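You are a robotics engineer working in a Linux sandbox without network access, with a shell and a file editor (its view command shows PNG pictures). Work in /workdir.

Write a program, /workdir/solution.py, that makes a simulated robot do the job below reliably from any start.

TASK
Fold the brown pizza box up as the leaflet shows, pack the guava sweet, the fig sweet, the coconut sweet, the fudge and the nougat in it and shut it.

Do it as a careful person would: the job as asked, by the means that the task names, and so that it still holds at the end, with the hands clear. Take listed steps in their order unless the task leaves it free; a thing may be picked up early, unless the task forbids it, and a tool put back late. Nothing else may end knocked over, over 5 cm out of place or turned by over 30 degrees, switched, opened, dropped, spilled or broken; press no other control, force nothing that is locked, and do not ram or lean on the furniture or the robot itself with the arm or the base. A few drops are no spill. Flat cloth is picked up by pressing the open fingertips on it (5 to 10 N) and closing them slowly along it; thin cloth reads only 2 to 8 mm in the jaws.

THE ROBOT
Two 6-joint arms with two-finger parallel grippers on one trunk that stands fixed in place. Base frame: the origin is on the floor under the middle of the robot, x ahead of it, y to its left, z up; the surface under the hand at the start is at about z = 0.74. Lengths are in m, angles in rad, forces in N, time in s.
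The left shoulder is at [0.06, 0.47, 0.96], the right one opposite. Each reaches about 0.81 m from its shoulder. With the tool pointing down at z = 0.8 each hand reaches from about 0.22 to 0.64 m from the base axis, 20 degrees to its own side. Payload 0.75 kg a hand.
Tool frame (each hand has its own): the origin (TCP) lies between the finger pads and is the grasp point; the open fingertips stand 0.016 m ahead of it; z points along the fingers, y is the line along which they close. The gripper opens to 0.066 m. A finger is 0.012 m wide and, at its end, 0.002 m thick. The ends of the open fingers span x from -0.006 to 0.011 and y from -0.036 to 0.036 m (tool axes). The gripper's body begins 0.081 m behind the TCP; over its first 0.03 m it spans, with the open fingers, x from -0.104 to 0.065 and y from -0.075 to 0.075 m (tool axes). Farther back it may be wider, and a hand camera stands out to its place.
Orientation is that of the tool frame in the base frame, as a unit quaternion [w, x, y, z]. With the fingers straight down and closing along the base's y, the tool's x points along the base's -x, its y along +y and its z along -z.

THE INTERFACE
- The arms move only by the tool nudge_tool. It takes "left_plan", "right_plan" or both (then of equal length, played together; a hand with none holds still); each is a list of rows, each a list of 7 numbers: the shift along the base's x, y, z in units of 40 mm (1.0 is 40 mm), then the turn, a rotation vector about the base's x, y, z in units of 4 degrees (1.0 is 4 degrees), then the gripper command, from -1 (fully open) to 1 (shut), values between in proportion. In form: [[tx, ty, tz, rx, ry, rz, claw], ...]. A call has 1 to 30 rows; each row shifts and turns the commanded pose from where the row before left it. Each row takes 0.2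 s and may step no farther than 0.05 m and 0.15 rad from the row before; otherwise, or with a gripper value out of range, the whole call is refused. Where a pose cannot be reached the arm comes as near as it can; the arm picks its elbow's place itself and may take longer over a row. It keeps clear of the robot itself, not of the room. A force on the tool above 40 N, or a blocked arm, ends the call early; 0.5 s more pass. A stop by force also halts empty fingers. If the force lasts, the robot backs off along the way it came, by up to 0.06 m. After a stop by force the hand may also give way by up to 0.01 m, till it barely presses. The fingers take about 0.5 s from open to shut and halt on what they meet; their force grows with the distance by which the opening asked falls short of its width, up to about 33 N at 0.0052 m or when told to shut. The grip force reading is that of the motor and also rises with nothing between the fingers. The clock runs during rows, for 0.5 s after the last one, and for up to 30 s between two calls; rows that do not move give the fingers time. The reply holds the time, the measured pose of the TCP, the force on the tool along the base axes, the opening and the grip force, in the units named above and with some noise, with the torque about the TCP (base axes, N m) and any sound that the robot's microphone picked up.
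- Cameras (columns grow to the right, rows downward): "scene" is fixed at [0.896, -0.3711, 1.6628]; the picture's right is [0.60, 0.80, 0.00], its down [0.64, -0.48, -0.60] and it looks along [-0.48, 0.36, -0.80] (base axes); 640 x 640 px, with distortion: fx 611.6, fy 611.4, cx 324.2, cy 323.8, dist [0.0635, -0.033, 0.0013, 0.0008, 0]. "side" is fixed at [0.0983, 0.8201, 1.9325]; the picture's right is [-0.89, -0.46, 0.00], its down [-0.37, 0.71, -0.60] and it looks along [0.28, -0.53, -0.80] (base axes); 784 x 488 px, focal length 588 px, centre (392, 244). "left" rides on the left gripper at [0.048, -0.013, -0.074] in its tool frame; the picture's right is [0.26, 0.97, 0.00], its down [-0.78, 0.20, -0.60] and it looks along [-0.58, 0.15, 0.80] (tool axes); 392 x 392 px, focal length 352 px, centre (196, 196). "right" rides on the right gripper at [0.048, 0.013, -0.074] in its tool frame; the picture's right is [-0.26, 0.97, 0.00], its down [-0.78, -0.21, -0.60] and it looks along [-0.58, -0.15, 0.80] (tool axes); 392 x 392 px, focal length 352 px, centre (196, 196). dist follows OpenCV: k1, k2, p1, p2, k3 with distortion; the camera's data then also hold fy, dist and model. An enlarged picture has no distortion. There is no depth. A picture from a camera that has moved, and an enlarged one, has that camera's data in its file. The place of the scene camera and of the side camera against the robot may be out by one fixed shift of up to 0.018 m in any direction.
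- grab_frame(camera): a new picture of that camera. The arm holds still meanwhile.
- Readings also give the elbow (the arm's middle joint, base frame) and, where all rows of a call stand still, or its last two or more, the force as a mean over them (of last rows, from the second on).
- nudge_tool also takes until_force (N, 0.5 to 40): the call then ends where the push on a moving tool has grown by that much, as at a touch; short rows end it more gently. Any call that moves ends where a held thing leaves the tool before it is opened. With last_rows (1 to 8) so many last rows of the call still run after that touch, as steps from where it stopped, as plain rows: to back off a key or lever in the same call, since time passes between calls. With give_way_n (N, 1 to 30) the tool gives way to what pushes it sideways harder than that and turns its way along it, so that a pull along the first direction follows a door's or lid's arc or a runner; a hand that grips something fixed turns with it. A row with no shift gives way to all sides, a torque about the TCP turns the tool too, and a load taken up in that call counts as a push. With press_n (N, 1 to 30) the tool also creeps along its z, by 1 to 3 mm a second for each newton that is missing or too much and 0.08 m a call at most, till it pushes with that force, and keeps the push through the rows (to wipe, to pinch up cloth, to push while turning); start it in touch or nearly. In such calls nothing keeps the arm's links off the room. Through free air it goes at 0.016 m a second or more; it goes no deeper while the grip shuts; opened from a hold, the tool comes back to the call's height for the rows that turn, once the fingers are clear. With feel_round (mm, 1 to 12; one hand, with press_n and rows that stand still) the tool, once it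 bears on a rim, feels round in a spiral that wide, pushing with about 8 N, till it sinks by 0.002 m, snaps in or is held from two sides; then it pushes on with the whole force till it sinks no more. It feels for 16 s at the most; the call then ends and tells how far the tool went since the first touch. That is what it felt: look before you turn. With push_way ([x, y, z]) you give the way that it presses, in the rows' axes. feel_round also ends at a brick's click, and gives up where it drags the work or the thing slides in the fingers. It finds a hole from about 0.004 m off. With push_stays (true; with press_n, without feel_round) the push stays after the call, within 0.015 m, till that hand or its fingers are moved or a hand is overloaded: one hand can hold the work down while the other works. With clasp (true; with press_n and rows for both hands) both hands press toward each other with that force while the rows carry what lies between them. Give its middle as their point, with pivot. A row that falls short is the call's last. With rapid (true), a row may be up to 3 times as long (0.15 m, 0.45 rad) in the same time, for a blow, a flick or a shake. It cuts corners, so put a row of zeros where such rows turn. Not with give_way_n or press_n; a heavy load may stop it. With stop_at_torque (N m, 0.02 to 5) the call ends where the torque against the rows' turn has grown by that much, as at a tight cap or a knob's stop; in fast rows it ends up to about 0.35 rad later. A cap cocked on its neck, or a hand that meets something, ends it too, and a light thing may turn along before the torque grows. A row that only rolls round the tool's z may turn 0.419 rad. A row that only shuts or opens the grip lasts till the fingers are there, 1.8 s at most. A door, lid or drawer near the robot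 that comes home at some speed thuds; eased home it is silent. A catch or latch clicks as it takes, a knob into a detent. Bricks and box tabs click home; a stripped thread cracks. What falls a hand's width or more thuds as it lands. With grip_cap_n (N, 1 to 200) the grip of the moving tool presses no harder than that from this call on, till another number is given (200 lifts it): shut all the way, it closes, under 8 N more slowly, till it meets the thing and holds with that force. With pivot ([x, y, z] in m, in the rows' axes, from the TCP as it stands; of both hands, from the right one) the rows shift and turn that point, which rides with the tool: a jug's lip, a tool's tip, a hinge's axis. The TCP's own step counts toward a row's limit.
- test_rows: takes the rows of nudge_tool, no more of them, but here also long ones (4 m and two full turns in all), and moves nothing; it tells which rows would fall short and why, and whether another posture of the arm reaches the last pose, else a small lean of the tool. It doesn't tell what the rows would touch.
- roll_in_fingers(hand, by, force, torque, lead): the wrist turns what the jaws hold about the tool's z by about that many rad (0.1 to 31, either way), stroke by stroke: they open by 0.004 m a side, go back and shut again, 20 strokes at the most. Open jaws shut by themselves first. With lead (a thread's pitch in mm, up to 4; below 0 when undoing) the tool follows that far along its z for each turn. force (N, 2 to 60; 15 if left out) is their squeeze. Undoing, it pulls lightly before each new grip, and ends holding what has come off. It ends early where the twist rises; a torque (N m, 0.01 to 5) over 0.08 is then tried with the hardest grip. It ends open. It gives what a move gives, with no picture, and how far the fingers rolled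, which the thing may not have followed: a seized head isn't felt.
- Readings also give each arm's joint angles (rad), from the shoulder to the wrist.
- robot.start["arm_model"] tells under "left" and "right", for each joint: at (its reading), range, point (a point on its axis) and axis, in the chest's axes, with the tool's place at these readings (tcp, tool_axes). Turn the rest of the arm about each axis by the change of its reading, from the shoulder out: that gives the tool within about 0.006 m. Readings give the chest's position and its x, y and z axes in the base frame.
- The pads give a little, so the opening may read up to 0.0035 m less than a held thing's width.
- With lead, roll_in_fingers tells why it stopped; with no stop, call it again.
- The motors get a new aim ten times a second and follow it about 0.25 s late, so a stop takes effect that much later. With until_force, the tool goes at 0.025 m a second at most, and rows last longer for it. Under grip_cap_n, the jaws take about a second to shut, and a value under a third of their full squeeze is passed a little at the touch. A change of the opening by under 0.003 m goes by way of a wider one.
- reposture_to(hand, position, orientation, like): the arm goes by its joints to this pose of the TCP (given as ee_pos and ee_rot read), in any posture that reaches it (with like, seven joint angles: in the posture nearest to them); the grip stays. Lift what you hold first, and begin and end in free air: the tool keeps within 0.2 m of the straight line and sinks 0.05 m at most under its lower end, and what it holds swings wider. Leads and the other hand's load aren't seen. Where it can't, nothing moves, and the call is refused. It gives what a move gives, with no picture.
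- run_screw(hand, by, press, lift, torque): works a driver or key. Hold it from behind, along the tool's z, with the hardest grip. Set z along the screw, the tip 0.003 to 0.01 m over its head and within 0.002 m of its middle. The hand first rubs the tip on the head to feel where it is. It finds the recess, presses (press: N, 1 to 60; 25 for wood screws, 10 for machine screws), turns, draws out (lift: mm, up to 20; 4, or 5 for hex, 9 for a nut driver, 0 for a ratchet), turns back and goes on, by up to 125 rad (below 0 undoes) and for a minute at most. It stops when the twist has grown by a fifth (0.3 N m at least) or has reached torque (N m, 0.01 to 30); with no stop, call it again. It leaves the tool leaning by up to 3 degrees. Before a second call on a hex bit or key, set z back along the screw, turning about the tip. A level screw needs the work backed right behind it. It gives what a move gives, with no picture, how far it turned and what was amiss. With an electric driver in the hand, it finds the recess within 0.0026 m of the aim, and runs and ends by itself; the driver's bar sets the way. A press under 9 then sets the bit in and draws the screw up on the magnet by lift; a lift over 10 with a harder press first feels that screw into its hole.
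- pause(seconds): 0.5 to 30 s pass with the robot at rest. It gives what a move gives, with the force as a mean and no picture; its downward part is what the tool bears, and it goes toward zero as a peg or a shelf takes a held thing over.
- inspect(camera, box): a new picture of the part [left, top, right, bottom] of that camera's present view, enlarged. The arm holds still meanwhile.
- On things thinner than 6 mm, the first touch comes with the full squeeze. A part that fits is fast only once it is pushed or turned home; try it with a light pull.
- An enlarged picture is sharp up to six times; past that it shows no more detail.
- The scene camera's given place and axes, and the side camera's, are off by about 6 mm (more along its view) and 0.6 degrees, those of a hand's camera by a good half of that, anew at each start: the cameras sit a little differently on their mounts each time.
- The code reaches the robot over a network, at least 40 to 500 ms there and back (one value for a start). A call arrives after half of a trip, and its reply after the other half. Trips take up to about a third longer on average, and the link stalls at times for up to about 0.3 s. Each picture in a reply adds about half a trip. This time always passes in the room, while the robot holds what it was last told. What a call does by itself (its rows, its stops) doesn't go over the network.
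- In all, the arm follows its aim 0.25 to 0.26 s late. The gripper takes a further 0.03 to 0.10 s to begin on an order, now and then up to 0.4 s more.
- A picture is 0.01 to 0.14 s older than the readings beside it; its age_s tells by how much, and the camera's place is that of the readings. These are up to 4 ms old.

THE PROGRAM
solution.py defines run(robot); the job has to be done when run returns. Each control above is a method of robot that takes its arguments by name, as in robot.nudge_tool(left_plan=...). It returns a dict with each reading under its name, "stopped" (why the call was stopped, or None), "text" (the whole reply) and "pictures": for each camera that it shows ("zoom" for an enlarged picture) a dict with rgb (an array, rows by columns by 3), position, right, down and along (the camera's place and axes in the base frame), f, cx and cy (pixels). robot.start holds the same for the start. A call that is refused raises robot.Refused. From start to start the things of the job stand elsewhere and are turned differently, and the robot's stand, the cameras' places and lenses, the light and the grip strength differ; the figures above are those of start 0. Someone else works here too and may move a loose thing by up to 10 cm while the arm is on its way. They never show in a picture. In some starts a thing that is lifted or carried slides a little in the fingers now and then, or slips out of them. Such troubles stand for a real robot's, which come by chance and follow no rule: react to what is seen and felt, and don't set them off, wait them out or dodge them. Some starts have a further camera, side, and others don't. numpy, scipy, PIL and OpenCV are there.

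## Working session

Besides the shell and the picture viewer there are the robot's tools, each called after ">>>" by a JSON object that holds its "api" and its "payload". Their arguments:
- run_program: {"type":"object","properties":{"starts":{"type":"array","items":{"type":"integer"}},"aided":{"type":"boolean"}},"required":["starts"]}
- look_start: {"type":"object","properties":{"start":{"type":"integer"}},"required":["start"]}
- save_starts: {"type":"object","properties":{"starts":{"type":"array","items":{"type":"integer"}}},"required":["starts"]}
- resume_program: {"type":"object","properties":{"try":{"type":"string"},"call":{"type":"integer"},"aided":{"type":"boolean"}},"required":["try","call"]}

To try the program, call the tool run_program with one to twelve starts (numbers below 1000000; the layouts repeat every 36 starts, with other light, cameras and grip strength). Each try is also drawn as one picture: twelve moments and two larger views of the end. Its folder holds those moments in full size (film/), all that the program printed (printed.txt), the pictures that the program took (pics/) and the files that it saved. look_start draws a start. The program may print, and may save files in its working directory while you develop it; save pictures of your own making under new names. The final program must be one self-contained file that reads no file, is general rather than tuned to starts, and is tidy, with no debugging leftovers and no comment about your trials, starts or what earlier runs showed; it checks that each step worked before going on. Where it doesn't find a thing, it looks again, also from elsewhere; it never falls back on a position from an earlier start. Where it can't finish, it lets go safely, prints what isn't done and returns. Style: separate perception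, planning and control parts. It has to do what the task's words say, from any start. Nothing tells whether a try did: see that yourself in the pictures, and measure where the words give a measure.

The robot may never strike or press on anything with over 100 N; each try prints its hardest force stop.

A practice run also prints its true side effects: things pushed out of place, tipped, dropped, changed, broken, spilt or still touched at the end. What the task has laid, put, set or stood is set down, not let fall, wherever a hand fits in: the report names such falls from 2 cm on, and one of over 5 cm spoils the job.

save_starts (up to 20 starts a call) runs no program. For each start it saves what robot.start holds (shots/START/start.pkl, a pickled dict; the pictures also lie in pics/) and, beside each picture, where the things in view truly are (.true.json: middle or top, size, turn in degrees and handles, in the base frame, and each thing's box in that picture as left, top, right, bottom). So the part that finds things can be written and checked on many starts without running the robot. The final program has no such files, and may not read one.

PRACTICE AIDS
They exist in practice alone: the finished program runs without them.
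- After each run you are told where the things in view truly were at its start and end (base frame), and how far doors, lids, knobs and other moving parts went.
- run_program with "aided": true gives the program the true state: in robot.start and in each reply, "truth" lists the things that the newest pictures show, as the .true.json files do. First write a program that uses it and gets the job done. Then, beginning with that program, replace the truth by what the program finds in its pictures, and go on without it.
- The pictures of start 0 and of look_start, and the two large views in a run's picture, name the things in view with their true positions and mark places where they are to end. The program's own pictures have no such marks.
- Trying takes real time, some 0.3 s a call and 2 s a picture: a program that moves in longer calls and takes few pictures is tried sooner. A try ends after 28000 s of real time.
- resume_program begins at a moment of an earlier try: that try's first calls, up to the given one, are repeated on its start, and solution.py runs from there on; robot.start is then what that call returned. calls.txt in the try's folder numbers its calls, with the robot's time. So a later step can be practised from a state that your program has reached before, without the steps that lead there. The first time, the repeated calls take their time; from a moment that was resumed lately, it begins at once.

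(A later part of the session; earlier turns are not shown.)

```bash
cd /workdir; cat src/f_job.py | head -260
```

```text
FULL_GRIP, SOFT_GRIP = 200, 5


class Job:
    """Folds the box, packs it and shuts it, and looks after each step whether it has worked."""

    def __init__(self, robot):
        self.robot, self.hands = robot, Hands(robot)
        self.arms, self.box, self.room, self.sweets, self.packed = self.hands.arms, None, None, {}, {}
        self.failed = {name: [] for name in SWEETS}
        self.left_to_do = ['fold the box'] + ['pack the ' + name for name in SWEETS] + ['shut the box']

    def run(self):
        self.survey()
        steps = leaflet(self.box) + [Pack(), ShutLid(self.box)]
        for index in range(len(steps) - 2):
            self.perform(steps[index:])
        self.left_to_do.remove('fold the box')
        self.pack(steps[-2:])
        if 'click' not in self.hands.heard:
            self.left_to_do.append('click the tabs of the front wall home')
        self.perform(steps[-1:])
        self.left_to_do.remove('shut the box')

    def perform(self, steps):
        """Repeats the first of these steps until the pictures show it done."""
        step = steps[0]
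        work = {FoldFlap: self.fold_flap, TuckEar: self.tuck_ear, TrueWall: self.true_wall, RollFront: self.fold_front,
                ShutLid: self.shut_lid}[type(step)]
        margin = 0.0
        for _ in range(7):
            if step.done(self.box):
                return
            for earlier in step.to_check_again(self.box):
                self.overview(earlier, earlier.choices())
                self.perform([earlier] + steps)
            if not self.attempt(lambda: (self.make_ready(steps, margin), work(step))):
                margin += 0.004
            self.overview(step, step.choices())
        if not step.done(self.box):
            raise Unfinished(f'the {step.name} did not stay in place')

    def attempt(self, work):
        """Does some work; after a setback, frees the hands and tells so."""
        try:
            work()
            return True
        except Setback:
            self.hands.regain(0.04)
            return False

    # looking

    def views_from(self, poses, height):
        """A picture of each of these hands from its pose."""
        for _ in range(3):
            goals = {self.arms[hand]: self.arms[hand].nearest(pose) for hand, pose in poses.items()}
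            if self.attempt(lambda: self.hands.go(goals, height, grip_cap_n=FULL_GRIP)):
                break
        return [self.hands.view(self.arms[hand]) for hand in poses]

    def scan(self):
        poses = zip(*(scan_poses(hand) for hand in self.arms))
        return [view for pair in poses for view in self.views_from(dict(zip(self.arms, pair)), 0.2)]

    def survey(self):
        """Finds the blank, calibrates the arms on it, and then finds the sweets and the free table."""
        fixed = [Picture(data) for name, data in self.robot.start['pictures'].items() if name not in self.arms]
        for target, heading in (((0.38, 0), 90), ((0.44, 0), 60), ((0.33, 0), 75)):
            views = self.views_from({hand: looking_at(hand, np.r_[target, TABLE], 0.24, heading) for hand in self.arms}, 0.2)
            box = calibrate(views, find_box(views + fixed, Box(0.4, 0, TABLE, 0), np.arange(0, 360, 4) * DEG), (50, 35, 24))
            for pair in zip(*(survey_poses(box, hand) for hand in self.arms)):
                views += self.views_from(dict(zip(self.arms, pair)), 0)
            self.box = calibrate(views, box, (60, 45, 30, 20, 13, 8, 5, 3, 3))
            for arm in self.arms.values():
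                arm.goal = arm.pose()
            if share(views, self.box) > 0.6:
                break
            fixed = [Picture(self.robot.grab_frame(camera='scene')['pictures']['scene'])]
        else:
            raise Unfinished('the flat box was not found')
        scanned = self.scan()
        for name in SWEETS:
            sweet = find_sweet(scanned + views[:2], name, self.box) or find_sweet(views + fixed, name, self.box)
            self.sweets.update({name: sweet} if sweet else {})
        self.room = Room(Ground(scanned + views + fixed, self.box, self.sweets.values()),
                         {hand: arm.kinematics for hand, arm in self.arms.items()})

    def overview(self, step, choices=()):
        """Both hands look at the box from above its ends, and from higher up if it is not where it should be."""
        views = []
        for higher, lean in ((0, 5), (60, 0), (30, -8)):
            poses = {hand: watching(self.box, hand, 0, y, step.height + higher, lean)
                     for hand, y in zip(hands_for(self.box), (-60, step.watch))}
            views += self.views_from(poses, 0.8 * step.height * MM)
            box = measure(views, self.box, choices)
            if share(views, box) < 0.55:
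                box = max(box, measure(views, self.box, choices, wide=True), key=lambda each: support(views, each))
            if share(views, box) > 0.42:
                break
        self.box = box

    def look(self, arm, choices=(), higher=0.0):
        """A hand looks at the part of the box that it is about to touch or has just touched, and perhaps again from higher up."""
        views = [self.hands.view(arm)]
        if higher:
            views += self.views_from({arm.name: arm.goal.raised(higher)}, 0)
        for wide in (False, True)[:len(views)]:
            box = measure(views, self.box, choices, wide)
            found, expected = agreement(views, box)
            if found > (0.5 if wide else 0.3) * expected - 5:
                self.box = box
                return
        raise Setback('the box is not where it was')

    def approach(self, arm, pose, height=0.07):
        self.hands.go({arm: pose}, height, grip_cap_n=FULL_GRIP)
        self.hands.settle(arm)
        self.look(arm)

    def expect(self, degrees):
        self.box = self.box.changed({name: angle * DEG for name, angle in degrees.items()})

    # placing the box

    def make_ready(self, steps, margin):
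        """Drags the box to where the hands can do the next step, with the sweets out of its way."""
        for _ in range(6 if lid_angle(self.box) < 10 else 0):
            goal = self.room.place_for(steps, self.box, margin)
            blocking = [name for name, sweet in self.sweets.items()
                        if in_the_way(sweet, self.box, goal or self.box) and len(self.failed[name]) < 4]
            if blocking and not self.packed:
                for name in blocking:
                    self.park(name)
                self.overview(steps[0])
            if goal is None:
                return
            self.drag(goal)
            self.overview(steps[0])

    def drag(self, goal, push=7):
        """Both hands press on the card and slide it over the table."""
        spots = {self.arms[hand]: spot for hand, spot in self.room.drag_spots(self.box, goal).items()}
        way = goal.point(0, 0, 0) - self.box.point(0, 0, 0)
        count = 2 + int(np.linalg.norm(way) / 0.01 + abs(goal['yaw'] - self.box['yaw']) / 0.05)
        x, y, _ = goal.point(0, 0, 0) + way * min(0.2, 0.007 / (np.linalg.norm(way) + 1e-6))
        paths = {arm: [holding(each, arm.name, *spot, 0.05, push) for each in on_the_way(self.box, goal.changed(dict(x=x, y=y)), count)]
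                 for arm, spot in spots.items()}
        self.hands.go({arm: path[0].raised(0.007) for arm, path in paths.items()}, wait=0)
        self.hands.play({arm: through(arm.goal, [path[0].raised(0.003), path[0]], 0.02) for arm, path in paths.items()})
        self.hands.play({arm: [pose.but(push=pose.push + unit(pose.tip - before.tip + 1e-9) * 0.6 * push)
                               for before, pose in zip(path, path[1:])] for arm, path in paths.items()}, wait=0)
        self.box = goal
        for _ in range(2):
            lags = {arm: (path[-1].tip - arm.pose().tip) * [1, 1, 0] for arm, path in paths.items()}
            if max(np.linalg.norm(lag) for lag in lags.values()) > 0.003:
                self.hands.play({arm: through(arm.goal, [arm.goal.but(tip=arm.goal.tip + lag)], 0.005)
                                 for arm, lag in lags.items()}, wait=0)

    def hold(self, step):
        """The other hand presses the card on the table."""
        arm, pose = self.arms[step.holder], holding(self.box, step.holder, *step.hold)
        self.hands.play({arm: arm.way_to(pose.raised(0.007), 0.085) + through(pose.raised(0.007), [pose.raised(0.002), pose])})

    # folding

    def pinch(self, arm, flap, tilt, roll, ease):
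        """Pinches a flap's edge up; gives the change of tilt that the jaws' reading calls for."""
        self.approach(arm, Pinch(self.box, flap, arm.name, tilt).open(7))
        pinch = Pinch(self.box, flap, arm.name, tilt)
        self.hands.move(arm, pinch.open(3), pinch.open(-0.5, 14), wait=0)
        self.hands.play({arm: [pinch.open(-0.5, 14, 0)]}, grip_cap_n=10, wait=0)
        least = max(arm.opening - 0.005, (flap.width + 1) * MM)
        if arm.opening > least:
            self.hands.play({arm: pinch.levelling(arm.opening)}, wait=0)
        edge_missed, tip_slid = arm.opening < (flap.width - 12) * MM, arm.opening <= least
        if not tip_slid:
            push = np.clip(720 / np.linalg.norm(arm.force), 18, 27) - ease
            self.hands.play({arm: pinch.rolling(arm.opening, roll, push)}, wait=0, grip_cap_n=16)
        last, gap = arm.goal, min(OPEN, arm.opening + 0.005)
        self.hands.play({arm: [last.but(push=last.push / 2), last.raised(0.003).but(gap=gap), last.raised(0.02).but(gap=gap)]}, wait=0)
        self.hands.move(arm, pinch.open(45), grip_cap_n=FULL_GRIP)
        return -0.5 if edge_missed else 0.35 if tip_slid else 0.0

    def lift_edge(self, arm, flap, roll, height):
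        """Pinches a flap until its edge stays high enough above the table for a finger to get at it."""
        tilt, ease = -2.9 if flap.width > 50 else -3.3, 0
        for tries in range(7):
            if flap.edge(self.box)[1] > (height if tries < 3 else min(height, 7)):
                return
            if tries == 6:
                raise Setback('the edge stays down')
            try:
                tilt = np.clip(tilt + self.pinch(arm, flap, tilt, roll, ease), -4.3, -2.2)
            except Slip:
                tilt -= 0.2
                self.hands.regain(0.04)
            except Overload:
                ease = min(ease + 3, 6)
                self.hands.regain(0.04)
            self.look(arm, [angles_of(flap.last, -2, 22)], 0.07)

    def fold_flap(self, step):
        arm = self.arms[step.hand]
        self.lift_edge(arm, step.lift, 27, 9)
        now = min(self.box[step.name] / DEG, 88)

        def start():
            pose = step.path(self.box, [now], now)[0]
            return pose.raised(0.001).but(tip=pose.tip + self.box.way(*step.flap.out, 0) * 0.006 + UP * 0.001)

        self.hands.go({arm: start().raised(0.05)}, 0.07, wait=0)
        self.hold(step)
        self.hands.move(arm, start())
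        self.hands.settle(arm)
        self.look(arm)
        path, rest = step.path(self.box, between(now, step.goal, 7), now), set_after(step.goal)
        path.append(path[-1].but(push=path[-1].push + unit(path[-1].push) * step.extra))
        self.hands.play({arm: [start(), path[0]] + path}, wait=step.dwell)
        back = step.path(self.box, between(step.goal, max(now, rest - 10), 20), rest)
        self.expect({step.name: rest + 5})
        step.least -= 1
        self.hands.play({arm: back + through(back[-1], [back[-1].raised(0.04)])}, wait=0)

    def tuck_ear(self, step):
        arm, now = self.arms[step.hand], self.box[step.name] / DEG
        angles = between(min(now - 18, 60), step.goal, 10)
        self.hold(step)
        self.approach(arm, ear_path(self.box, step.name, arm.name, angles[:1], now)[0])
        self.hands.play({arm: ear_path(self.box, step.name, arm.name, angles, now)}, wait=5)
        back = ear_path(self.box, step.name, arm.name, between(step.goal, 68, 20), set_after(step.goal))
        self.expect({step.name: 88})
        self.hands.play({arm: back + through(back[-1], [back[-1].raised(0.05)])}, wait=0)

    def true_wall(self, step):
        arm, aim = self.arms[step.hand], step.next_aim(self.box)
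        self.hold(step)
        self.approach(arm, wall_pose(self.box, step.name, arm.name, aim, 48).raised(0.02))
        wide = wall_pose(self.box, step.name, arm.name, aim, 48)
        self.hands.move(arm, wide, step=0.01)
        self.hands.settle(arm)
        self.expect({step.name: step.BEST})
        self.hands.persist(arm, [wide.but(gap=gap * MM) for gap in (36, 24, 16, 10, 4, 4, 4, 4, 14, 30, 30)])
        self.hands.move(arm, arm.goal.raised(0.04), wait=0)

    def fold_front(self, step):
        if not step.rolled_in(self.box):
            self.roll_front(step)
        if step.rolled_in(self.box):
            self.press_front_down(step)

    def roll_front(self, step):
        arm, hands = self.arms[step.hand], self.hands
        if self.box['front wall'] < 8 * DEG:
            self.lift_edge(arm, step.lift, 31, 6)
        hands.go({arm: watching(self.box, arm.name, 0, -160, 90, 22)}, 0.11, wait=0)
        self.hold(step)
        self.look(arm, [angles_of('inner wall', 4, 22)] if self.box['front wall'] < 8 * DEG else ())
```

```bash
cd /workdir; cat src/f_job.py | tail -n +261; cat src/g_main.py
```

```text
        if self.box['front wall'] < 38 * DEG:
            path = raise_front_path(self.box, arm.name)
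            hands.go({arm: path[0]}, 0.11)
            hands.settle(arm)
            hands.play({arm: path[1:]}, wait=0)
            self.expect({'front wall': 46})
            path = roll_in_path(self.box, arm.name)
            hands.move(arm, path[0].but(tip=path[0].tip + self.box.way(0, -0.012, 0.012)), step=0.012)
        else:
            path = roll_in_path(self.box, arm.name)
            hands.go({arm: path[0].but(tip=path[0].tip + self.box.way(0, -0.03, 0.012))}, 0.11)
        hands.heard = ''
        hands.persist(arm, through(arm.goal, path[:1], 0.008) + path[1:])

        def pinched(z, push):
            return astride(self.box, arm.name, -98.3, z, 10, 0, push).but(gap=0.0)

        hands.persist(arm, [astride(self.box, arm.name, -98.5, 6, gap, 0, 3) for gap in (27, 20, 13)] + [pinched(6, 2)] * 2)
        for squeeze in (9, 12, 14, 14):
            if 'click' in hands.heard or arm.opening > 0.014:
                break
            hands.persist(arm, through(arm.goal, [pinched(18, -8)], 0.004), grip_cap_n=4)
            down = [pinched(18, 0), pinched(16, 2 * squeeze), pinched(8, 2 * squeeze)]
            hands.persist(arm, down[:1] * 2 + through(down[0], down[1:], 0.003), grip_cap_n=squeeze)
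        letting_go = through(arm.goal, [pinched(10, 0)], 0.004) + [astride(self.box, arm.name, -108, 10, 30, 0)] * 4
        if 'click' in hands.heard:
            self.expect(dict.fromkeys(FRONT + ('left side', 'right side', 'left front ear', 'right front ear'), 90))
            self.attempt(lambda: hands.persist(arm, letting_go))
        else:
            hands.persist(arm, letting_go)
            hands.move(arm, *(astride(self.box, arm.name, *place) for place in ((-122, 14, 66, 12), (-145, 26, 66, 32), (-160, 80, 66, 32))),
                       step=0.01, wait=0)

    def press_front_down(self, step):
        arm, holder = self.arms[step.hand], self.arms[step.holder]
        on_top = Pose.at(self.box.point(0, -91.5, 52), leaning(self.box, arm.name, (0, 0), (1, 0)), 0.06, push=16)
        step.presses_left -= 1
        self.hands.go({holder: watching(self.box, holder.name, 0, step.watch)}, wait=0)
        self.approach(arm, on_top.raised(0.012), 0.075)
        on_top = on_top.but(tip=self.box.point(0, -91.5, 52))
        self.hands.move(arm, on_top.raised(0.003), on_top, step=0.006)
        if 'click' in self.hands.heard:
            step.presses_left = 0

    def lift_lid(self, step):
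        """Raises the lid by its flap, so that its end stays high enough for the fingers to get behind it."""
        arm, now = self.arms[step.hand], lid_angle(self.box)
        self.approach(arm, lid_lift_path(self.box, arm.name, [now])[0].but(gap=0.03).backed(0.035), 0.1)
        up, down = (lid_lift_path(self.box, arm.name, angles) for angles in (between(now, 70, 4), between(70, 26, 8)))
        self.hands.move(arm, up[0].but(gap=0.03), step=0.012)
        self.hands.play({arm: up[:1]}, grip_cap_n=10)
        self.hands.persist(arm, up + up[-1:] * 12 + down)
        free = arm.goal.but(gap=0.04)
        self.hands.play({arm: [free] * 3 + through(free, [free.backed(0.04)], 0.015)}, grip_cap_n=FULL_GRIP, wait=0)
        self.box = lid_at(self.box, 18)

    def back_front(self, step):
        arm, stop = self.arms[step.holder], backing(self.box, step.holder)
        self.hands.go({arm: stop.backed(0.02)}, 0.1)
        self.hands.settle(arm)
        self.hands.move(arm, stop, step=0.01)

    def swing_lid(self, step):
        """One hand pushes the lid nearly shut and lets it spring back, so that it stays about upright."""
        arm, now = self.arms[step.hand], lid_angle(self.box)
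        path = lid_swing_path(self.box, arm.name, np.r_[between(now - 4, step.AJAR, 5), [step.AJAR] * 4, between(step.AJAR, 75, 12)])
        first, last = (pose.but(tip=pose.tip + self.box.way(0, 0.03, 0), push=NO_PUSH) for pose in (path[0], path[-1]))
        self.back_front(step)
        self.hands.go({arm: first}, first.tip[2] - TABLE + 0.08)
        self.hands.settle(arm)
        self.box = self.box.changed(lid_state(50, 28))
        self.hands.play({arm: through(first, path[:1], 0.01) + path + through(path[-1], [last, last.raised(0.03)])}, wait=0)

    def hold_ajar(self, step):
        """The open rear hand brings the lid down until it is ajar; gives the way by which that hand came."""
        arm, first = self.arms[step.hand], min(lid_angle(self.box), 100) - 5
        path = [fork_pose(self.box, arm.name, degrees) for degrees in between(first, step.AJAR, 4)]
        outside = path[0].but(tip=path[0].tip + self.box.way(0, 0.045 + 0.11 * np.cos(first * DEG), 0), push=NO_PUSH)
        self.back_front(step)
        self.hands.go({arm: outside}, 0.26)
        self.hands.settle(arm)
        self.hands.play({arm: through(outside, path[:1], 0.015) + path})
        self.box = lid_at(self.box, step.AJAR)
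        return [outside] + path

    def tuck_flap(self, step):
        """The rear hand holds the lid ajar and backs the box, while the front hand pushes the flap in."""
        rear, front, hands = self.arms[step.hand], self.arms[step.holder], self.hands
        way_in = self.hold_ajar(step)
        hands.move(front, front.goal.backed(0.06), flap_lookout(self.box, front.name))
        self.box = measure([hands.view(front)], self.box, step.ajar_choices())
        tuck = tuck_path(self.box, front.name)
        hands.move(front, tuck[0].backed(0.015))
        hands.settle(front)
        tuck, forwards = through(front.goal, tuck[:1], 0.006) + tuck, self.box.way(0, -1, 0)
        backs = [rear.goal.but(push=rear.goal.push + forwards * max(-pose.push @ forwards, 0)) for pose in tuck]
        self.box = lid_at(self.box, 180)
        hands.play({front: tuck, rear: backs}, wait=8)
        hands.move(front, tuck[-1].raised(0.002), tuck[-1].backed(0.13), step=0.02, wait=0)
        hands.play({rear: [pose.but(push=NO_PUSH) for pose in way_in[:0:-2]] + through(way_in[1], way_in[:1])}, wait=0)

    def press_lid(self, step):
        front, rear = self.arms[step.holder], self.arms[step.hand]
        pose = lid_press_pose(self.box, front.name)
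        self.hands.go({front: pose.raised(0.04), rear: watching(self.box, rear.name, 0, step.watch, step.height)}, 0.12)
        self.hands.move(front, pose.raised(0.002), pose, step=0.006, wait=10)
        self.box = lid_at(self.box, 180)
        self.hands.move(front, pose.raised(0.002), pose.raised(0.04), step=0.01, wait=0)

    def shut_lid(self, step):
        stage = np.searchsorted([11, 58, 165], lid_angle(self.box))
        (self.lift_lid, self.swing_lid, self.tuck_flap, self.press_lid)[stage](step)

    # the sweets

    def others(self, name):
        return [sweet for sweet in self.sweets.values() if sweet.name != name]

    def search(self, name):
        """Looks for a sweet all over the table and in the box."""
        views = self.scan()
        for _ in range(2):
            sweet = find_sweet(views, name, self.box)
            if sweet:
                self.sweets[name] = sweet
                return
            views += self.views_from({hand: watching(self.box, hand, 0, y, 200, 0) for hand, y in zip(hands_for(self.box), (-40, 80))}, 0.2)
        sweet = find_sweet([Picture(self.robot.grab_frame(camera='scene')['pictures']['scene'])], name, self.box)
        if not sweet:
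            raise Setback(f'the {name} is not in sight')
        self.sweets[name] = sweet

    def sight(self, name):
        """Brings a hand over a sweet and finds it exactly; gives the grip for it."""
        for _ in range(5):
            if name not in self.sweets:
                self.search(name)
            known = self.sweets[name]
            grip = self.room.grip_for(known, self.box, self.others(name), self.failed[name])
            arm = self.arms[grip.hand]
            goals = {other: standby(other.name) for other in self.arms.values() if other is not arm}
            self.hands.go({**goals, arm: arm.nearest(grip.lookout(known), REACH)}, 0.1, grip_cap_n=FULL_GRIP)
            self.hands.settle(arm)
            views = [self.hands.view(arm)]
            sweet = find_sweet(views, name, self.box, known.foot)
            if not sweet:
                views += self.views_from({arm.name: arm.goal.raised(0.13)}, 0)
                sweet = find_sweet(views, name, self.box, known.foot)
            if not sweet:
                del self.sweets[name]
                continue
            self.sweets[name] = sweet
            if len(views) == 1 and np.linalg.norm(sweet.foot - known.foot) < 0.02 and abs(np.sin(sweet.yaw - known.yaw)) < 0.3:
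                return grip
        raise Setback(f'the {name} was not found')

    def take(self, name, grip):
        arm, sweet = self.arms[grip.hand], self.sweets[name]
        pose = grip.pose(sweet)
        over = pose.backed(0.02).raised(0.012)
        self.hands.play({arm: arm.travel(arm.goal, over, 0.025)})
        self.hands.settle(arm)
        self.hands.move(arm, pose, step=0.01)
        if arm.pose().tip[2] - pose.tip[2] > 0.009:
            raise Setback('a finger stands on the sweet')
        self.hands.play({arm: [pose.but(gap=0.0)]}, grip_cap_n=SOFT_GRIP, wait=0)
        if abs(arm.opening - sweet.size[grip.across]) > 0.006:
            self.hands.play({arm: [pose] * 2}, wait=0)
            raise Setback('the jaws have missed the sweet')

    def put(self, grip, placed):
        """Carries the held sweet to a place and sets it down there."""
        arm, width = self.arms[grip.hand], placed.size[grip.across]
        pose = grip.pose(placed).but(gap=0.0)
        for _ in range(3):
            try:
                self.hands.go({arm: pose.raised(0.035)}, 0.075)
                self.hands.settle(arm)
                self.hands.move(arm, pose, step=0.008)
                break
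            except Slip:
                raise
            except Setback:
                self.hands.regain(0.02, keep=arm)
        if arm.opening < width - 0.012:
            raise Slip('the sweet is gone')
        free = arm.goal.but(gap=min(arm.opening + 0.008, OPEN))
        self.hands.play({arm: [free] * 3 + through(free, [free.raised(0.015), free.raised(0.06)], 0.015)}, wait=0)
        self.sweets[placed.name] = placed

    def carry(self, name, grip, placed):
        """Takes a sweet to a place, and notes where it is then seen to lie if that is elsewhere."""
        try:
            self.take(name, grip)
        except Short:
            self.failed[name].append(grip)
            raise
        self.failed[name], grip = [], grip._replace(flip=False)
        try:
            self.put(grip, placed)
        except Slip:
            self.sweets[name] = placed.moved([*self.arms[grip.hand].pose().tip[:2], TABLE], placed.yaw)
            raise
        sweet = find_sweet(self.views_from({grip.hand: grip.lookout(placed).raised(0.02)}, 0), name, self.box, placed.foot)
        if sweet and np.linalg.norm(sweet.foot - placed.foot) > 0.012:
            self.sweets[name] = sweet

    def park(self, name):
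        def work():
            grip = self.sight(name)
            self.carry(name, grip, self.room.parking(self.sweets[name], grip, self.box, self.others(name)))

        for _ in range(4):
            if self.attempt(work):
                return

    def pack_one(self, name, step):
        """Packs a sweet, or first sets it down near its hand if it cannot be taken straight from above."""
        grip, others = self.sight(name), self.others(name)
        sweet = self.sweets[name]
        if grip.tilt or grip.across == 0:
            return self.carry(name, grip, self.room.parking(sweet, grip, self.box, others))
        place = next(each for each in step.places(self.box, grip.hand) if each not in self.packed.values())
        self.carry(name, grip, sweet.moved(self.box.point(*place, 3), self.box['yaw']))
        if Pack.holds(self.box, self.sweets[name]):
            self.packed[name] = place
            self.left_to_do.remove('pack the ' + name)

    def pack(self, steps):
        self.attempt(lambda: self.make_ready(steps, 0.0))
        for name in SWEETS:
            for _ in range(7):
                if name not in self.packed:
                    self.attempt(lambda: self.pack_one(name, steps[0]))
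        self.box = self.box.changed({'lid flap': FLAP_REST * DEG})
        self.overview(steps[0])

    def clear_hands(self):
        self.attempt(lambda: self.hands.go({arm: standby(hand) for hand, arm in self.arms.items()}, 0.15, grip_cap_n=FULL_GRIP))


def run(robot):
    job = Job(robot)
    try:
        job.run()
    except (Unfinished, Setback, robot.Refused) as reason:
        print('Stopped:', reason)
    job.clear_hands()
    for part in job.left_to_do:
        print('Not done:', part)
```

```bash
cd /workdir; cat src/d_plan.py
```

```text
# ---------------------------------------------------------------- planning

TIP = np.array([3.1, 0, 16.2]) * MM
WRIST = 0.216
NO_PUSH = np.zeros(3)
SHOULDERS = {'left': np.array([0.06, 0.47, 0.96]), 'right': np.array([0.06, -0.47, 0.96])}


class Pose:
    """Where the middle between the fingertips is to be, the tool's axes, the opening, and the push of a tip."""

    def __init__(self, tip, axes, gap=OPEN, push=NO_PUSH, finger=0):
        self.tip, self.axes, self.gap, self.push, self.finger = np.array(tip, float), axes, gap, np.array(push, float), finger

    @staticmethod
    def at(point, axes, gap=OPEN, finger=0, push=0.0, jaws=None):
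        """The pose with the lowest point of one finger's tip (-1 or 1; 0 for both) at a point."""
        tip = point - axes[:, 1] * finger * gap / 2 + UP * 4.8 * MM * abs(axes[2, 0])
        return Pose(tip, axes, gap if jaws is None else jaws, -UP * push, finger * gap / 2)

    def but(self, **changes):
        return Pose(**{**vars(self), **changes})

    def raised(self, by):
        return self.but(tip=self.tip + UP * by, push=NO_PUSH)

    def backed(self, by):
        return self.but(tip=self.tip - self.axes[:, 2] * by, push=NO_PUSH)

    def tool(self):
        return self.tip - self.axes @ TIP, self.axes

    def towards(self, other, step=0.025):
        """Even steps from this pose to another."""
        w = turn_of(other.axes @ self.axes.T)
        count = 1 + int(max(np.linalg.norm(other.tip - self.tip) / step, np.linalg.norm(w) / 0.12,
                            np.linalg.norm(other.push - self.push) / 6))
        return [Pose(self.tip + (other.tip - self.tip) * u, turn(w * u) @ self.axes, self.gap + (other.gap - self.gap) * u,
                     self.push + (other.push - self.push) * u, other.finger) for u in np.arange(1, count + 1) / count]


def through(start, poses, step=0.025):
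    """A path along straight lines from one pose through others."""
    path = []
    for pose in poses:
        path += start.towards(pose, step)
        start = pose
    return path


def leaning(box, hand, lean, close):
    """Tool axes for a hand that leans back by these degrees along the box's x and y and closes along a line of the box.

    Of the two ways round, it is the one with the camera towards the hand's own shoulder."""
    axes = tool_frame(-box.way(*np.tan(np.array(lean) * DEG), 1), box.way(*close, 0))
    return axes * [-1, -1, 1] if axes[:, 0] @ (SHOULDERS[hand] - [0.4, 0, 0.96]) < 0 else axes


def rolled(axes, out, degrees):
    """Tool axes turned so that the finger on the side `out` rises."""
    return turn(cross(out, UP) * degrees * DEG) @ axes


def finger_on(axes, way):
    return 1 if axes[:, 1] @ way > 0 else -1


def finger_outline(gap, fingers):
    """Points along the edges of these fingers, from the middle between the tips, in tool axes."""
    ends = np.array([[(7.9, 0.6, 16.2), (23.8, 0.6, -53)], [(-1.7, 0.6, 16.2), (-16.3, 0.6, -53)],
                     [(7.9, 1.5, 16.2), (23.8, 25.9, -53)], [(-1.7, 1.5, 16.2), (-16.3, 25.9, -53)]]) * MM
    points = np.concatenate([np.linspace(a, b, 60) for a, b in ends]) + [0, gap / 2, 0]
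    return np.concatenate([points * [1, finger, 1] for finger in fingers]) - TIP


def against(box, name, spot, axes, gap=0.0, fingers=(-1, 1), force=0.0):
    """The pose in which fingers bear on a panel's outer face, with their tip at a spot of it (mm on the flat blank)."""
    index = NAMES.index(name)
    R, t = (part[index] for part in box.frames())
    finger = np.mean(fingers) * gap / 2
    tip = R @ (np.array([*spot, 0]) * MM) + t - axes[:, 1] * finger
    points = (tip + finger_outline(gap, fingers) @ axes.T - t) @ R
    over = SHEET.panel_at(points[:, :2]) == index
    depth = max(points[over, 2].max(initial=0.0), 0.0) + CARD / 2
    return Pose(tip - R[:, 2] * depth, axes, gap, R[:, 2] * force, finger)


YIELD, SET = 13.0, 0.6


def set_after(degrees):
    """The angle that a crease keeps after it was bent this far."""
    return SET * max(degrees - YIELD, 0)


def moment(length, degrees, rest):
    """What a crease of this length (mm) pushes back with, in N m, when it is bent from the angle it rests at."""
    return 2.1e-5 * length * max(degrees - max(rest, set_after(degrees)), 0)


class Flap:
    """A panel that is bent up from the table, and the place along its crease where a finger meets it (all in mm)."""

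    def __init__(self, name, along, last=None):
        _, crease, out, outline = PANELS[name]
        self.name, self.last, self.out = name, last or name, np.array(out, float)
        self.crease = np.where(self.out == 0, along, crease)
        self.length = np.ptp(np.array(outline) @ self.out[::-1])
        self.width = next(w for w in np.arange(60, 0, -0.25)
                          if SHEET.panel_at((self.crease + self.out * w) * MM) == NAMES.index(self.last))

    def at(self, box, out, z):
        return box.point(*(self.crease + self.out * out), z)

    def edge(self, box):
        """How far out from the crease and how high above the table the lower side of the free edge is."""
        corner = np.array([[*(self.crease + self.out * self.width), -1.5]]) * MM
        corner = box.local(box.place([NAMES.index(self.last)], corner)[0])
        return (corner[:2] - self.crease) @ self.out, corner[2]


class Pinch:
    """Lifts the edge of a flat flap: one tip slides up to it on the table, the other holds fast on the card inside the
    crease, and the hand then rolls over that tip."""

    def __init__(self, box, flap, hand, tilt):
        self.box, self.flap, self.tilt, self.out = box, flap, tilt, box.way(*flap.out, 0)
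        self.axes = leaning(box, hand, (0, 0), flap.out)
        self.outer = finger_on(self.axes, self.out)

    def open(self, z, push=0.0, jaws=None):
        point = self.flap.at(self.box, self.flap.edge(self.box)[0] + 2.5, z)
        gap = min(OPEN, (self.flap.width + 21) * MM)
        return Pose.at(point, rolled(self.axes, self.out, self.tilt), gap, self.outer, push, jaws).but(finger=0.0)

    def closed(self, roll, gap, push, pull):
        point = self.flap.at(self.box, self.flap.edge(self.box)[0] - 0.5 - gap / MM, 2.2)
        point = point + UP * max(0, gap * np.sin(-roll * DEG) - 0.0027)
        pose = Pose.at(point, rolled(self.axes, self.out, roll), gap - 0.003 * (max(roll, 0) / 30) ** 2, -self.outer, jaws=0)
        return pose.but(finger=-self.outer * gap / 2 * np.clip((roll - self.tilt) / 3, 0, 1), push=-UP * push - self.out * pull)

    def levelling(self, gap):
        return [self.closed(self.tilt * (1 - u), gap, 14 + 6 * u, 4 * u) for u in np.arange(1, 6) / 5]

    def rolling(self, gap, last, push):
        """A brisk roll, since the inner tip creeps on the card while the crease is at its stiffest."""
        return [self.closed(roll, gap, push, 3) for roll in np.r_[0, 2, between(6, last, 6)]]


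def holding(box, hand, x, y, lean, gap, push):
    """The pose in which the fingertips press the card on the table, or the top of the finished front wall."""
    z = 51 if box['front wall'] > 80 * DEG and y < -85 else 3
    return Pose.at(box.point(x, y, z), leaning(box, hand, (0, lean), (1, 0)), gap, push=push)


def between(first, last, step):
    return np.linspace(first, last, int(abs(last - first) / step) + 2)


def bend_path(box, flap, axes, angles, rest):
    """A finger's pad follows the edge of a flap up, and its tip then presses the flap over."""
    out, path = box.way(*flap.out, 0), []
    first_bite = np.clip(flap.edge(box)[1] - 1.5, 0, 10)
    for degrees in angles:
        c, s = np.cos(degrees * DEG), np.sin(degrees * DEG)
        along, outer = out * c + UP * s, out * s - UP * c
        bite = np.interp(degrees, [40, 85], [first_bite, 11])
        point = flap.at(box, np.interp(degrees, [35, 60], [-1.5, 0.6]), 1.5) + (along * flap.width + outer * 1.5 - (UP if c > 0 else along) * bite) * MM
        lever = (flap.width - bite * (s if c > 0 else 1)) * MM
        push = -outer * moment(flap.length, degrees, rest) / lever - out * np.interp(degrees, [30, 50], [2.5, 0])
        path.append(Pose.at(point, axes, np.interp(degrees, [100, 150], [OPEN, 0.025]), finger_on(axes, out)).but(push=push))
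    return path


def ear_path(box, name, hand, angles, rest):
    """A fingertip sweeps an ear round its upright crease, low down so that the side wall stays put."""
    _, (x, y), (_, out), outline = PANELS[name]
    lever, side, path = np.ptp(np.array(outline)[:, 1]) - 17, np.sign(x), []
    for degrees in angles:
        axes = leaning(box, hand, (side * np.interp(degrees, [50, 130], [5, -6]), out * 16), (1, 0))
        outer, gap = finger_on(axes, box.way(side, 0, 0)), np.interp(degrees, [60, 110], [0.05, 0])
        path.append(against(box.changed({name: degrees * DEG}), name, (side * 107, y + out * lever), axes, gap, (outer,),
                            moment(43, degrees, rest) / lever / MM))
    return path


def wall_pose(box, name, hand, degrees, gap):
    """The jaws astride the top of a side wall, where it is when it stands at this angle."""
    flap = Flap(name, -40)
    return Pose.at(flap.at(box, 43 * np.cos(degrees * DEG), 39), leaning(box, hand, (0, -12), flap.out), gap * MM)


def lid_angle(box):
    return (box['back wall'] + box['lid']) / DEG


def lid_state(back, lid):
    """The creases of the back wall, the lid and its flap, which stands square once it is inside the box."""
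    return {'back wall': back * DEG, 'lid': lid * DEG, 'lid flap': (90 if back + lid > 172 else FLAP_REST) * DEG}


def lid_at(box, degrees):
    """The box with its back wall and lid raised by these degrees in all, shared as their creases give."""
    back = np.interp(degrees, [0, 20, 130, 150, 180], [0, 18, 76, 88, 90])
    return box.changed(lid_state(back, degrees - back))


def lid_lift_path(box, hand, angles):
    """The fingers hold the lid's flap and raise the lid by it; the flap gives where the wrist can follow no farther."""
    path = []
    for degrees in angles:
        lean = np.clip(90 - degrees - FLAP_REST, -48, 32)
        state = lid_at(box, degrees).changed({'lid flap': (90 - degrees - lean) * DEG})
        tip = state.place([NAMES.index('lid flap')], np.array([[0, 348, 0]]) * MM)[0]
        path.append(Pose(tip, leaning(box, hand, (0, lean), (0, 1)), 0.0))
    return path


def lid_swing_path(box, hand, angles):
    """The shut fingers push the lid up and over from behind; they rub towards its end, which draws the back wall upright."""
    return [against(lid_at(box, degrees), 'lid', (0, np.interp(degrees, [20, 45, 150], [316, 298, 308])),
                    leaning(box, hand, (0, np.interp(degrees, [15, 40], [38, 45])), (1, 0)), force=1.0) for degrees in angles]


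def backing(box, hand):
    """The shut fingers against the outside of the front wall, which keep the box from sliding."""
    return against(box, 'front wall', (0, -126), leaning(box, hand, (0, -40), (0, 1)))


def fork_pose(box, hand, degrees):
    """The inner finger bears on the lid near its crease, and the outer one comes to stand behind the back wall."""
    state = lid_at(box, degrees)
    spots = np.array([(0, 136.5, -1.5), (0, 205, -1.5)]) * MM
    wall, lid = box.local(state.place([NAMES.index('back wall'), NAMES.index('lid')], spots))
    axes = leaning(box, hand, (0, min(np.arctan2(lid[2] - wall[2], wall[1] - lid[1]) / DEG, 52)), (0, 1))
    return against(state, 'lid', (0, 205), axes, OPEN, (finger_on(axes, box.way(0, -1, 0)),), np.interp(degrees, [90, 150], [0, 2.5]))


FLAP_GOAL = 110
FLAP_REST = set_after(FLAP_GOAL)


def lid_over(box, degrees, flap=FLAP_REST):
    """The box with its lid at this angle to the table, while the back wall stays as it is."""
    return box.changed({'lid': degrees * DEG - box['back wall'], 'lid flap': flap * DEG})


def tuck_pose(box, hand, lid, flap):
    """The outer finger holds the flap at an angle, and the inner one keeps the lid from springing up."""
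    axes = leaning(box, hand, (0, -40), (0, 1))
    return against(lid_over(box, lid, flap), 'lid flap', (0, 353.5), axes, 0.034, (finger_on(axes, box.way(0, -1, 0)),),
                   moment(162, flap, FLAP_REST) / 0.026)


def flap_lookout(box, hand):
    """A pose from which the camera sees the whole flap of a lid that is ajar."""
    pose = tuck_pose(box, hand, lid_angle(box), FLAP_REST).backed(0.075)
    return pose.but(tip=pose.tip + pose.axes[:, 0] * 0.06, gap=OPEN)


def lid_press_pose(box, hand, lid=180, gap=62, lean=20, force=8.0):
    """The inner finger presses on the lid, with the outer one in front of the box."""
    axes = leaning(box, hand, (0, -lean), (0, 1))
    return against(lid_over(box, lid), 'lid', (0, 297), axes, gap * MM, (finger_on(axes, box.way(0, 1, 0)),), force)


def tuck_path(box, hand):
    """Bends the flap in, lowers it behind the front wall, hands the lid over to the inner finger and presses it home."""
    lid = lid_angle(box)
    stops = [(lid, 15), (lid, FLAP_REST + 8), (max(lid, 162), 112), (167, 112), (170.5, 106)]
    path = [tuck_pose(box, hand, *state) for first, last, count in zip(stops, stops[1:], (8, 12, 6, 6))
            for state in np.linspace(first, last, count)[1:]]
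    path += through(path[-1], [lid_press_pose(box, hand, 171, *hold, 1.5) for hold in ((41, 29), (50, 24), (62, 20))], 0.006)
    return path + [lid_press_pose(box, hand, degrees, force=force) for degrees, force in zip(np.linspace(172, 180, 7), np.linspace(2, 8, 7))]


FRONT = ('front wall', 'wall top', 'inner wall')
RAISING = np.array([(4, 5, 12), (18, 9, 18), (40, 11, 21), (66, 11, 22), (88, 12, 22)], float)
# the three creases; how far from its crease a fingertip bears on the inner wall (mm), and how hard; the hand's lean
WIPING = np.array([(32, 3, 10, 7, 0, 38), (60, 5, 12, 7, 2, 34), (88, 7, 14, 7, 3, 30), (90, 16, 20, 7, 18, 30),
                   (90, 40, 22, 8, 14, 30), (90, 70, 26, 13, 9, 30), (90, 92, 30, 19, 6, 30), (90, 92, 45, 28, 4, 16),
                   (90, 92, 54, 38, 3, 2)], float)
ASTRIDE = 32


def stages(table, first=0.0):
    return [[np.interp(stage, np.arange(len(table)), column) for column in table.T] for stage in np.arange(first, len(table) - 0.9, 0.25)]


def astride(box, hand, y, z, gap, lean, push=0.0):
    """A pose astride the front wall, given by its outer fingertip's place and the opening (mm)."""
    axes = leaning(box, hand, (0, -lean), (0, 1))
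    return Pose.at(box.point(0, y, z), axes, gap * MM, finger_on(axes, box.way(0, -1, 0)), push).but(finger=0.0)


def raise_front_path(box, hand):
    """The shut fingers slide under the edge of the front wall's strip, raise the strip and let it spring back."""
    flap, axes, path = Flap('wall top', 0, 'inner wall'), leaning(box, hand, (0, -30), (0, 1)), []
    inner = finger_on(axes, box.way(0, 1, 0))
    along_back = axes[:, 2] * np.cos(19.4 * DEG) - axes[:, 1] * inner * np.sin(19.4 * DEG)
    for angles in stages(RAISING):
        state = box.changed({name: max(angle * DEG, box[name]) for name, angle in zip(FRONT, angles)})
        if sum(state[name] for name in FRONT) < 80 * DEG:
            path.append(Pose(flap.at(box, *flap.edge(state)) + (along_back * 16 - axes[:, 1] * inner * 1.5) * MM, axes, 0.0))
        else:
            path.append(against(state, 'inner wall', (0, -181), axes, force=3.0))
    edge_out, edge_z = flap.edge(box)
    low = np.clip(edge_z - 9, 0.5, box.local(path[0].tip)[2])
    outside, under = (path[0].but(tip=flap.at(box, edge_out + offset, low)) for offset in (7, -7))
    return [outside] + through(outside, [under, path[0]], 0.005) + path[1:] + path[-1:] * 4 + path[-3:5:-2]


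def wipe_path(box, hand, first=0.0):
    """The inner fingertip pushes the raised strip over, at first close by the wall's top, whose crease is the stiffer one.

    The outer finger comes to back the wall."""
    path, bent = [], np.clip(box['inner wall'] / DEG - 10, 0, 60)
    for wall, top, inner_wall, reach, force, lean in stages(WIPING, first):
        inner_wall = min(inner_wall + bent, max(inner_wall, 140 - top))
        state, axes = box.changed(dict(zip(FRONT, np.array([wall, top, inner_wall]) * DEG))), leaning(box, hand, (0, -lean), (0, 1))
        inner = finger_on(axes, box.way(0, 1, 0))
        pose, finger = against(state, 'inner wall', (0, -151.5 - reach), axes, 0.0, (inner,), force), inner * ASTRIDE * MM / 2
        path.append(Pose(pose.tip - axes[:, 1] * finger, axes, ASTRIDE * MM, pose.push, finger))
    return path + through(path[-1], [astride(box, hand, -99, 7, ASTRIDE, 0, 5)], 0.004)


def roll_in_path(box, hand):
    """Brings the raised strip upright and folds it in, until the fingers stand astride it.

    The opening changes in wide steps only, since the jaws make a small change by way of a wider opening."""
    if box['wall top'] < 22 * DEG:
        return wipe_path(box, hand)
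    first, wipe = astride(box, hand, -168, 20, 66, 38), wipe_path(box, hand, 5.5)
    path = [first] + through(first, [astride(box, hand, -118, 24, 66, 38), astride(box, hand, -99, 36, 66, 38)], 0.005)
    path += [astride(box, hand, -99, 36, gap, 38) for gap in (56, 46, 39, ASTRIDE)]
    return path + through(path[-1], wipe[:1], 0.004) + wipe[1:]


def watching(box, hand, x, y, height=150, lean=5):
    """A pose from which a hand's camera looks along the box at a place of it."""
    side = 1 if hand == 'left' else -1
    axes = leaning(box, hand, (0, -lean if hand == hands_for(box)[0] else lean), (1, 0))
    along = axes @ [-0.58, side * 0.15, 0.8]
    eye = box.point(x, y, 15) + along * (height + 75) * MM / along[2]
    return Pose(eye - axes @ (np.array([0.048, -side * 0.013, -0.074]) - TIP), axes)


def hands_for(box):
    """The hand on the side of the box's front, and the one on the side of its lid."""
    return ('left', 'right') if box.way(0, -1, 0)[1] > 0 else ('right', 'left')


def looking_at(hand, target, height, heading, nod=0, tilt=0):
    """A pose with the tips at a height above the table, whose camera looks at a point.

    The heading counts from straight ahead towards the other arm; a nod makes the view steeper."""
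    side = 1 if hand == 'left' else -1
    ahead = turn(UP * -side * heading * DEG)[:, 0]
    axes = turn(cross(UP, ahead) * nod * DEG) @ turn(ahead * side * tilt * DEG) @ tool_frame(-UP, cross(UP, ahead))
    eye, along = axes @ (np.array([0.048, -side * 0.013, -0.074]) - TIP), axes @ [-0.58, side * 0.15, 0.8]
    return Pose(target - eye - along * (TABLE + height + eye[2] - target[2]) / -along[2], axes)


# place on the blank's front half and on its lid half (mm); height, heading, nod, tilt
SURVEY = [((0, -60), (0, 230), 0.17, 50, 15, 0), ((-90, -130), (-70, 280), 0.16, 0, 0, 18),
          ((80, -110), (80, 270), 0.14, 130, 10, -15), ((-90, -110), (-80, 150), 0.10, 90, 22, 15),
          ((90, 40), (90, 130), 0.11, 90, -15, -20), ((-60, -150), (-40, 320), 0.09, 20, 10, -18),
          ((-70, 20), (-70, 140), 0.09, 70, -10, 22), ((70, -120), (70, 280), 0.08, 100, 0, 0)]


def survey_poses(box, hand):
    """Poses from which a hand sees the flat blank with its joints turned in many ways, each on its own side."""
    side, poses = 1 if hand == 'left' else -1, []
    middle, in_front = box.point(0, 85, 0)[1], box.way(0, -1, 0)[1] * side > 0
    for front, back, *view in SURVEY:
        x, y = front if in_front else back
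        pose = looking_at(hand, box.point(x * -np.sign(box.way(1, 0, 0)[0]), y, 0), *view)
        tip = [np.clip(pose.tip[0], 0.27, 0.42), middle + side * max(side * (pose.tip[1] - middle), 0.14), pose.tip[2]]
        poses.append(pose.but(tip=tip))
    return poses


def scan_poses(hand):
    """Poses from which a hand sees its half of the table."""
    side = 1 if hand == 'left' else -1
    return [looking_at(hand, UP * TABLE, 0.27, heading, nod).but(tip=[x, side * y, TABLE + 0.27])
            for x, y, heading, nod in ((0.3, 0.14, 15, 30), (0.42, 0.34, 30, 15), (0.42, 0.52, 15, 15), (0.3, 0.44, 70, 40))]


def standby(hand):
    return looking_at(hand, UP * TABLE, 0.2, 40).but(tip=[0.32, 0.4 if hand == 'left' else -0.4, TABLE + 0.2])
```

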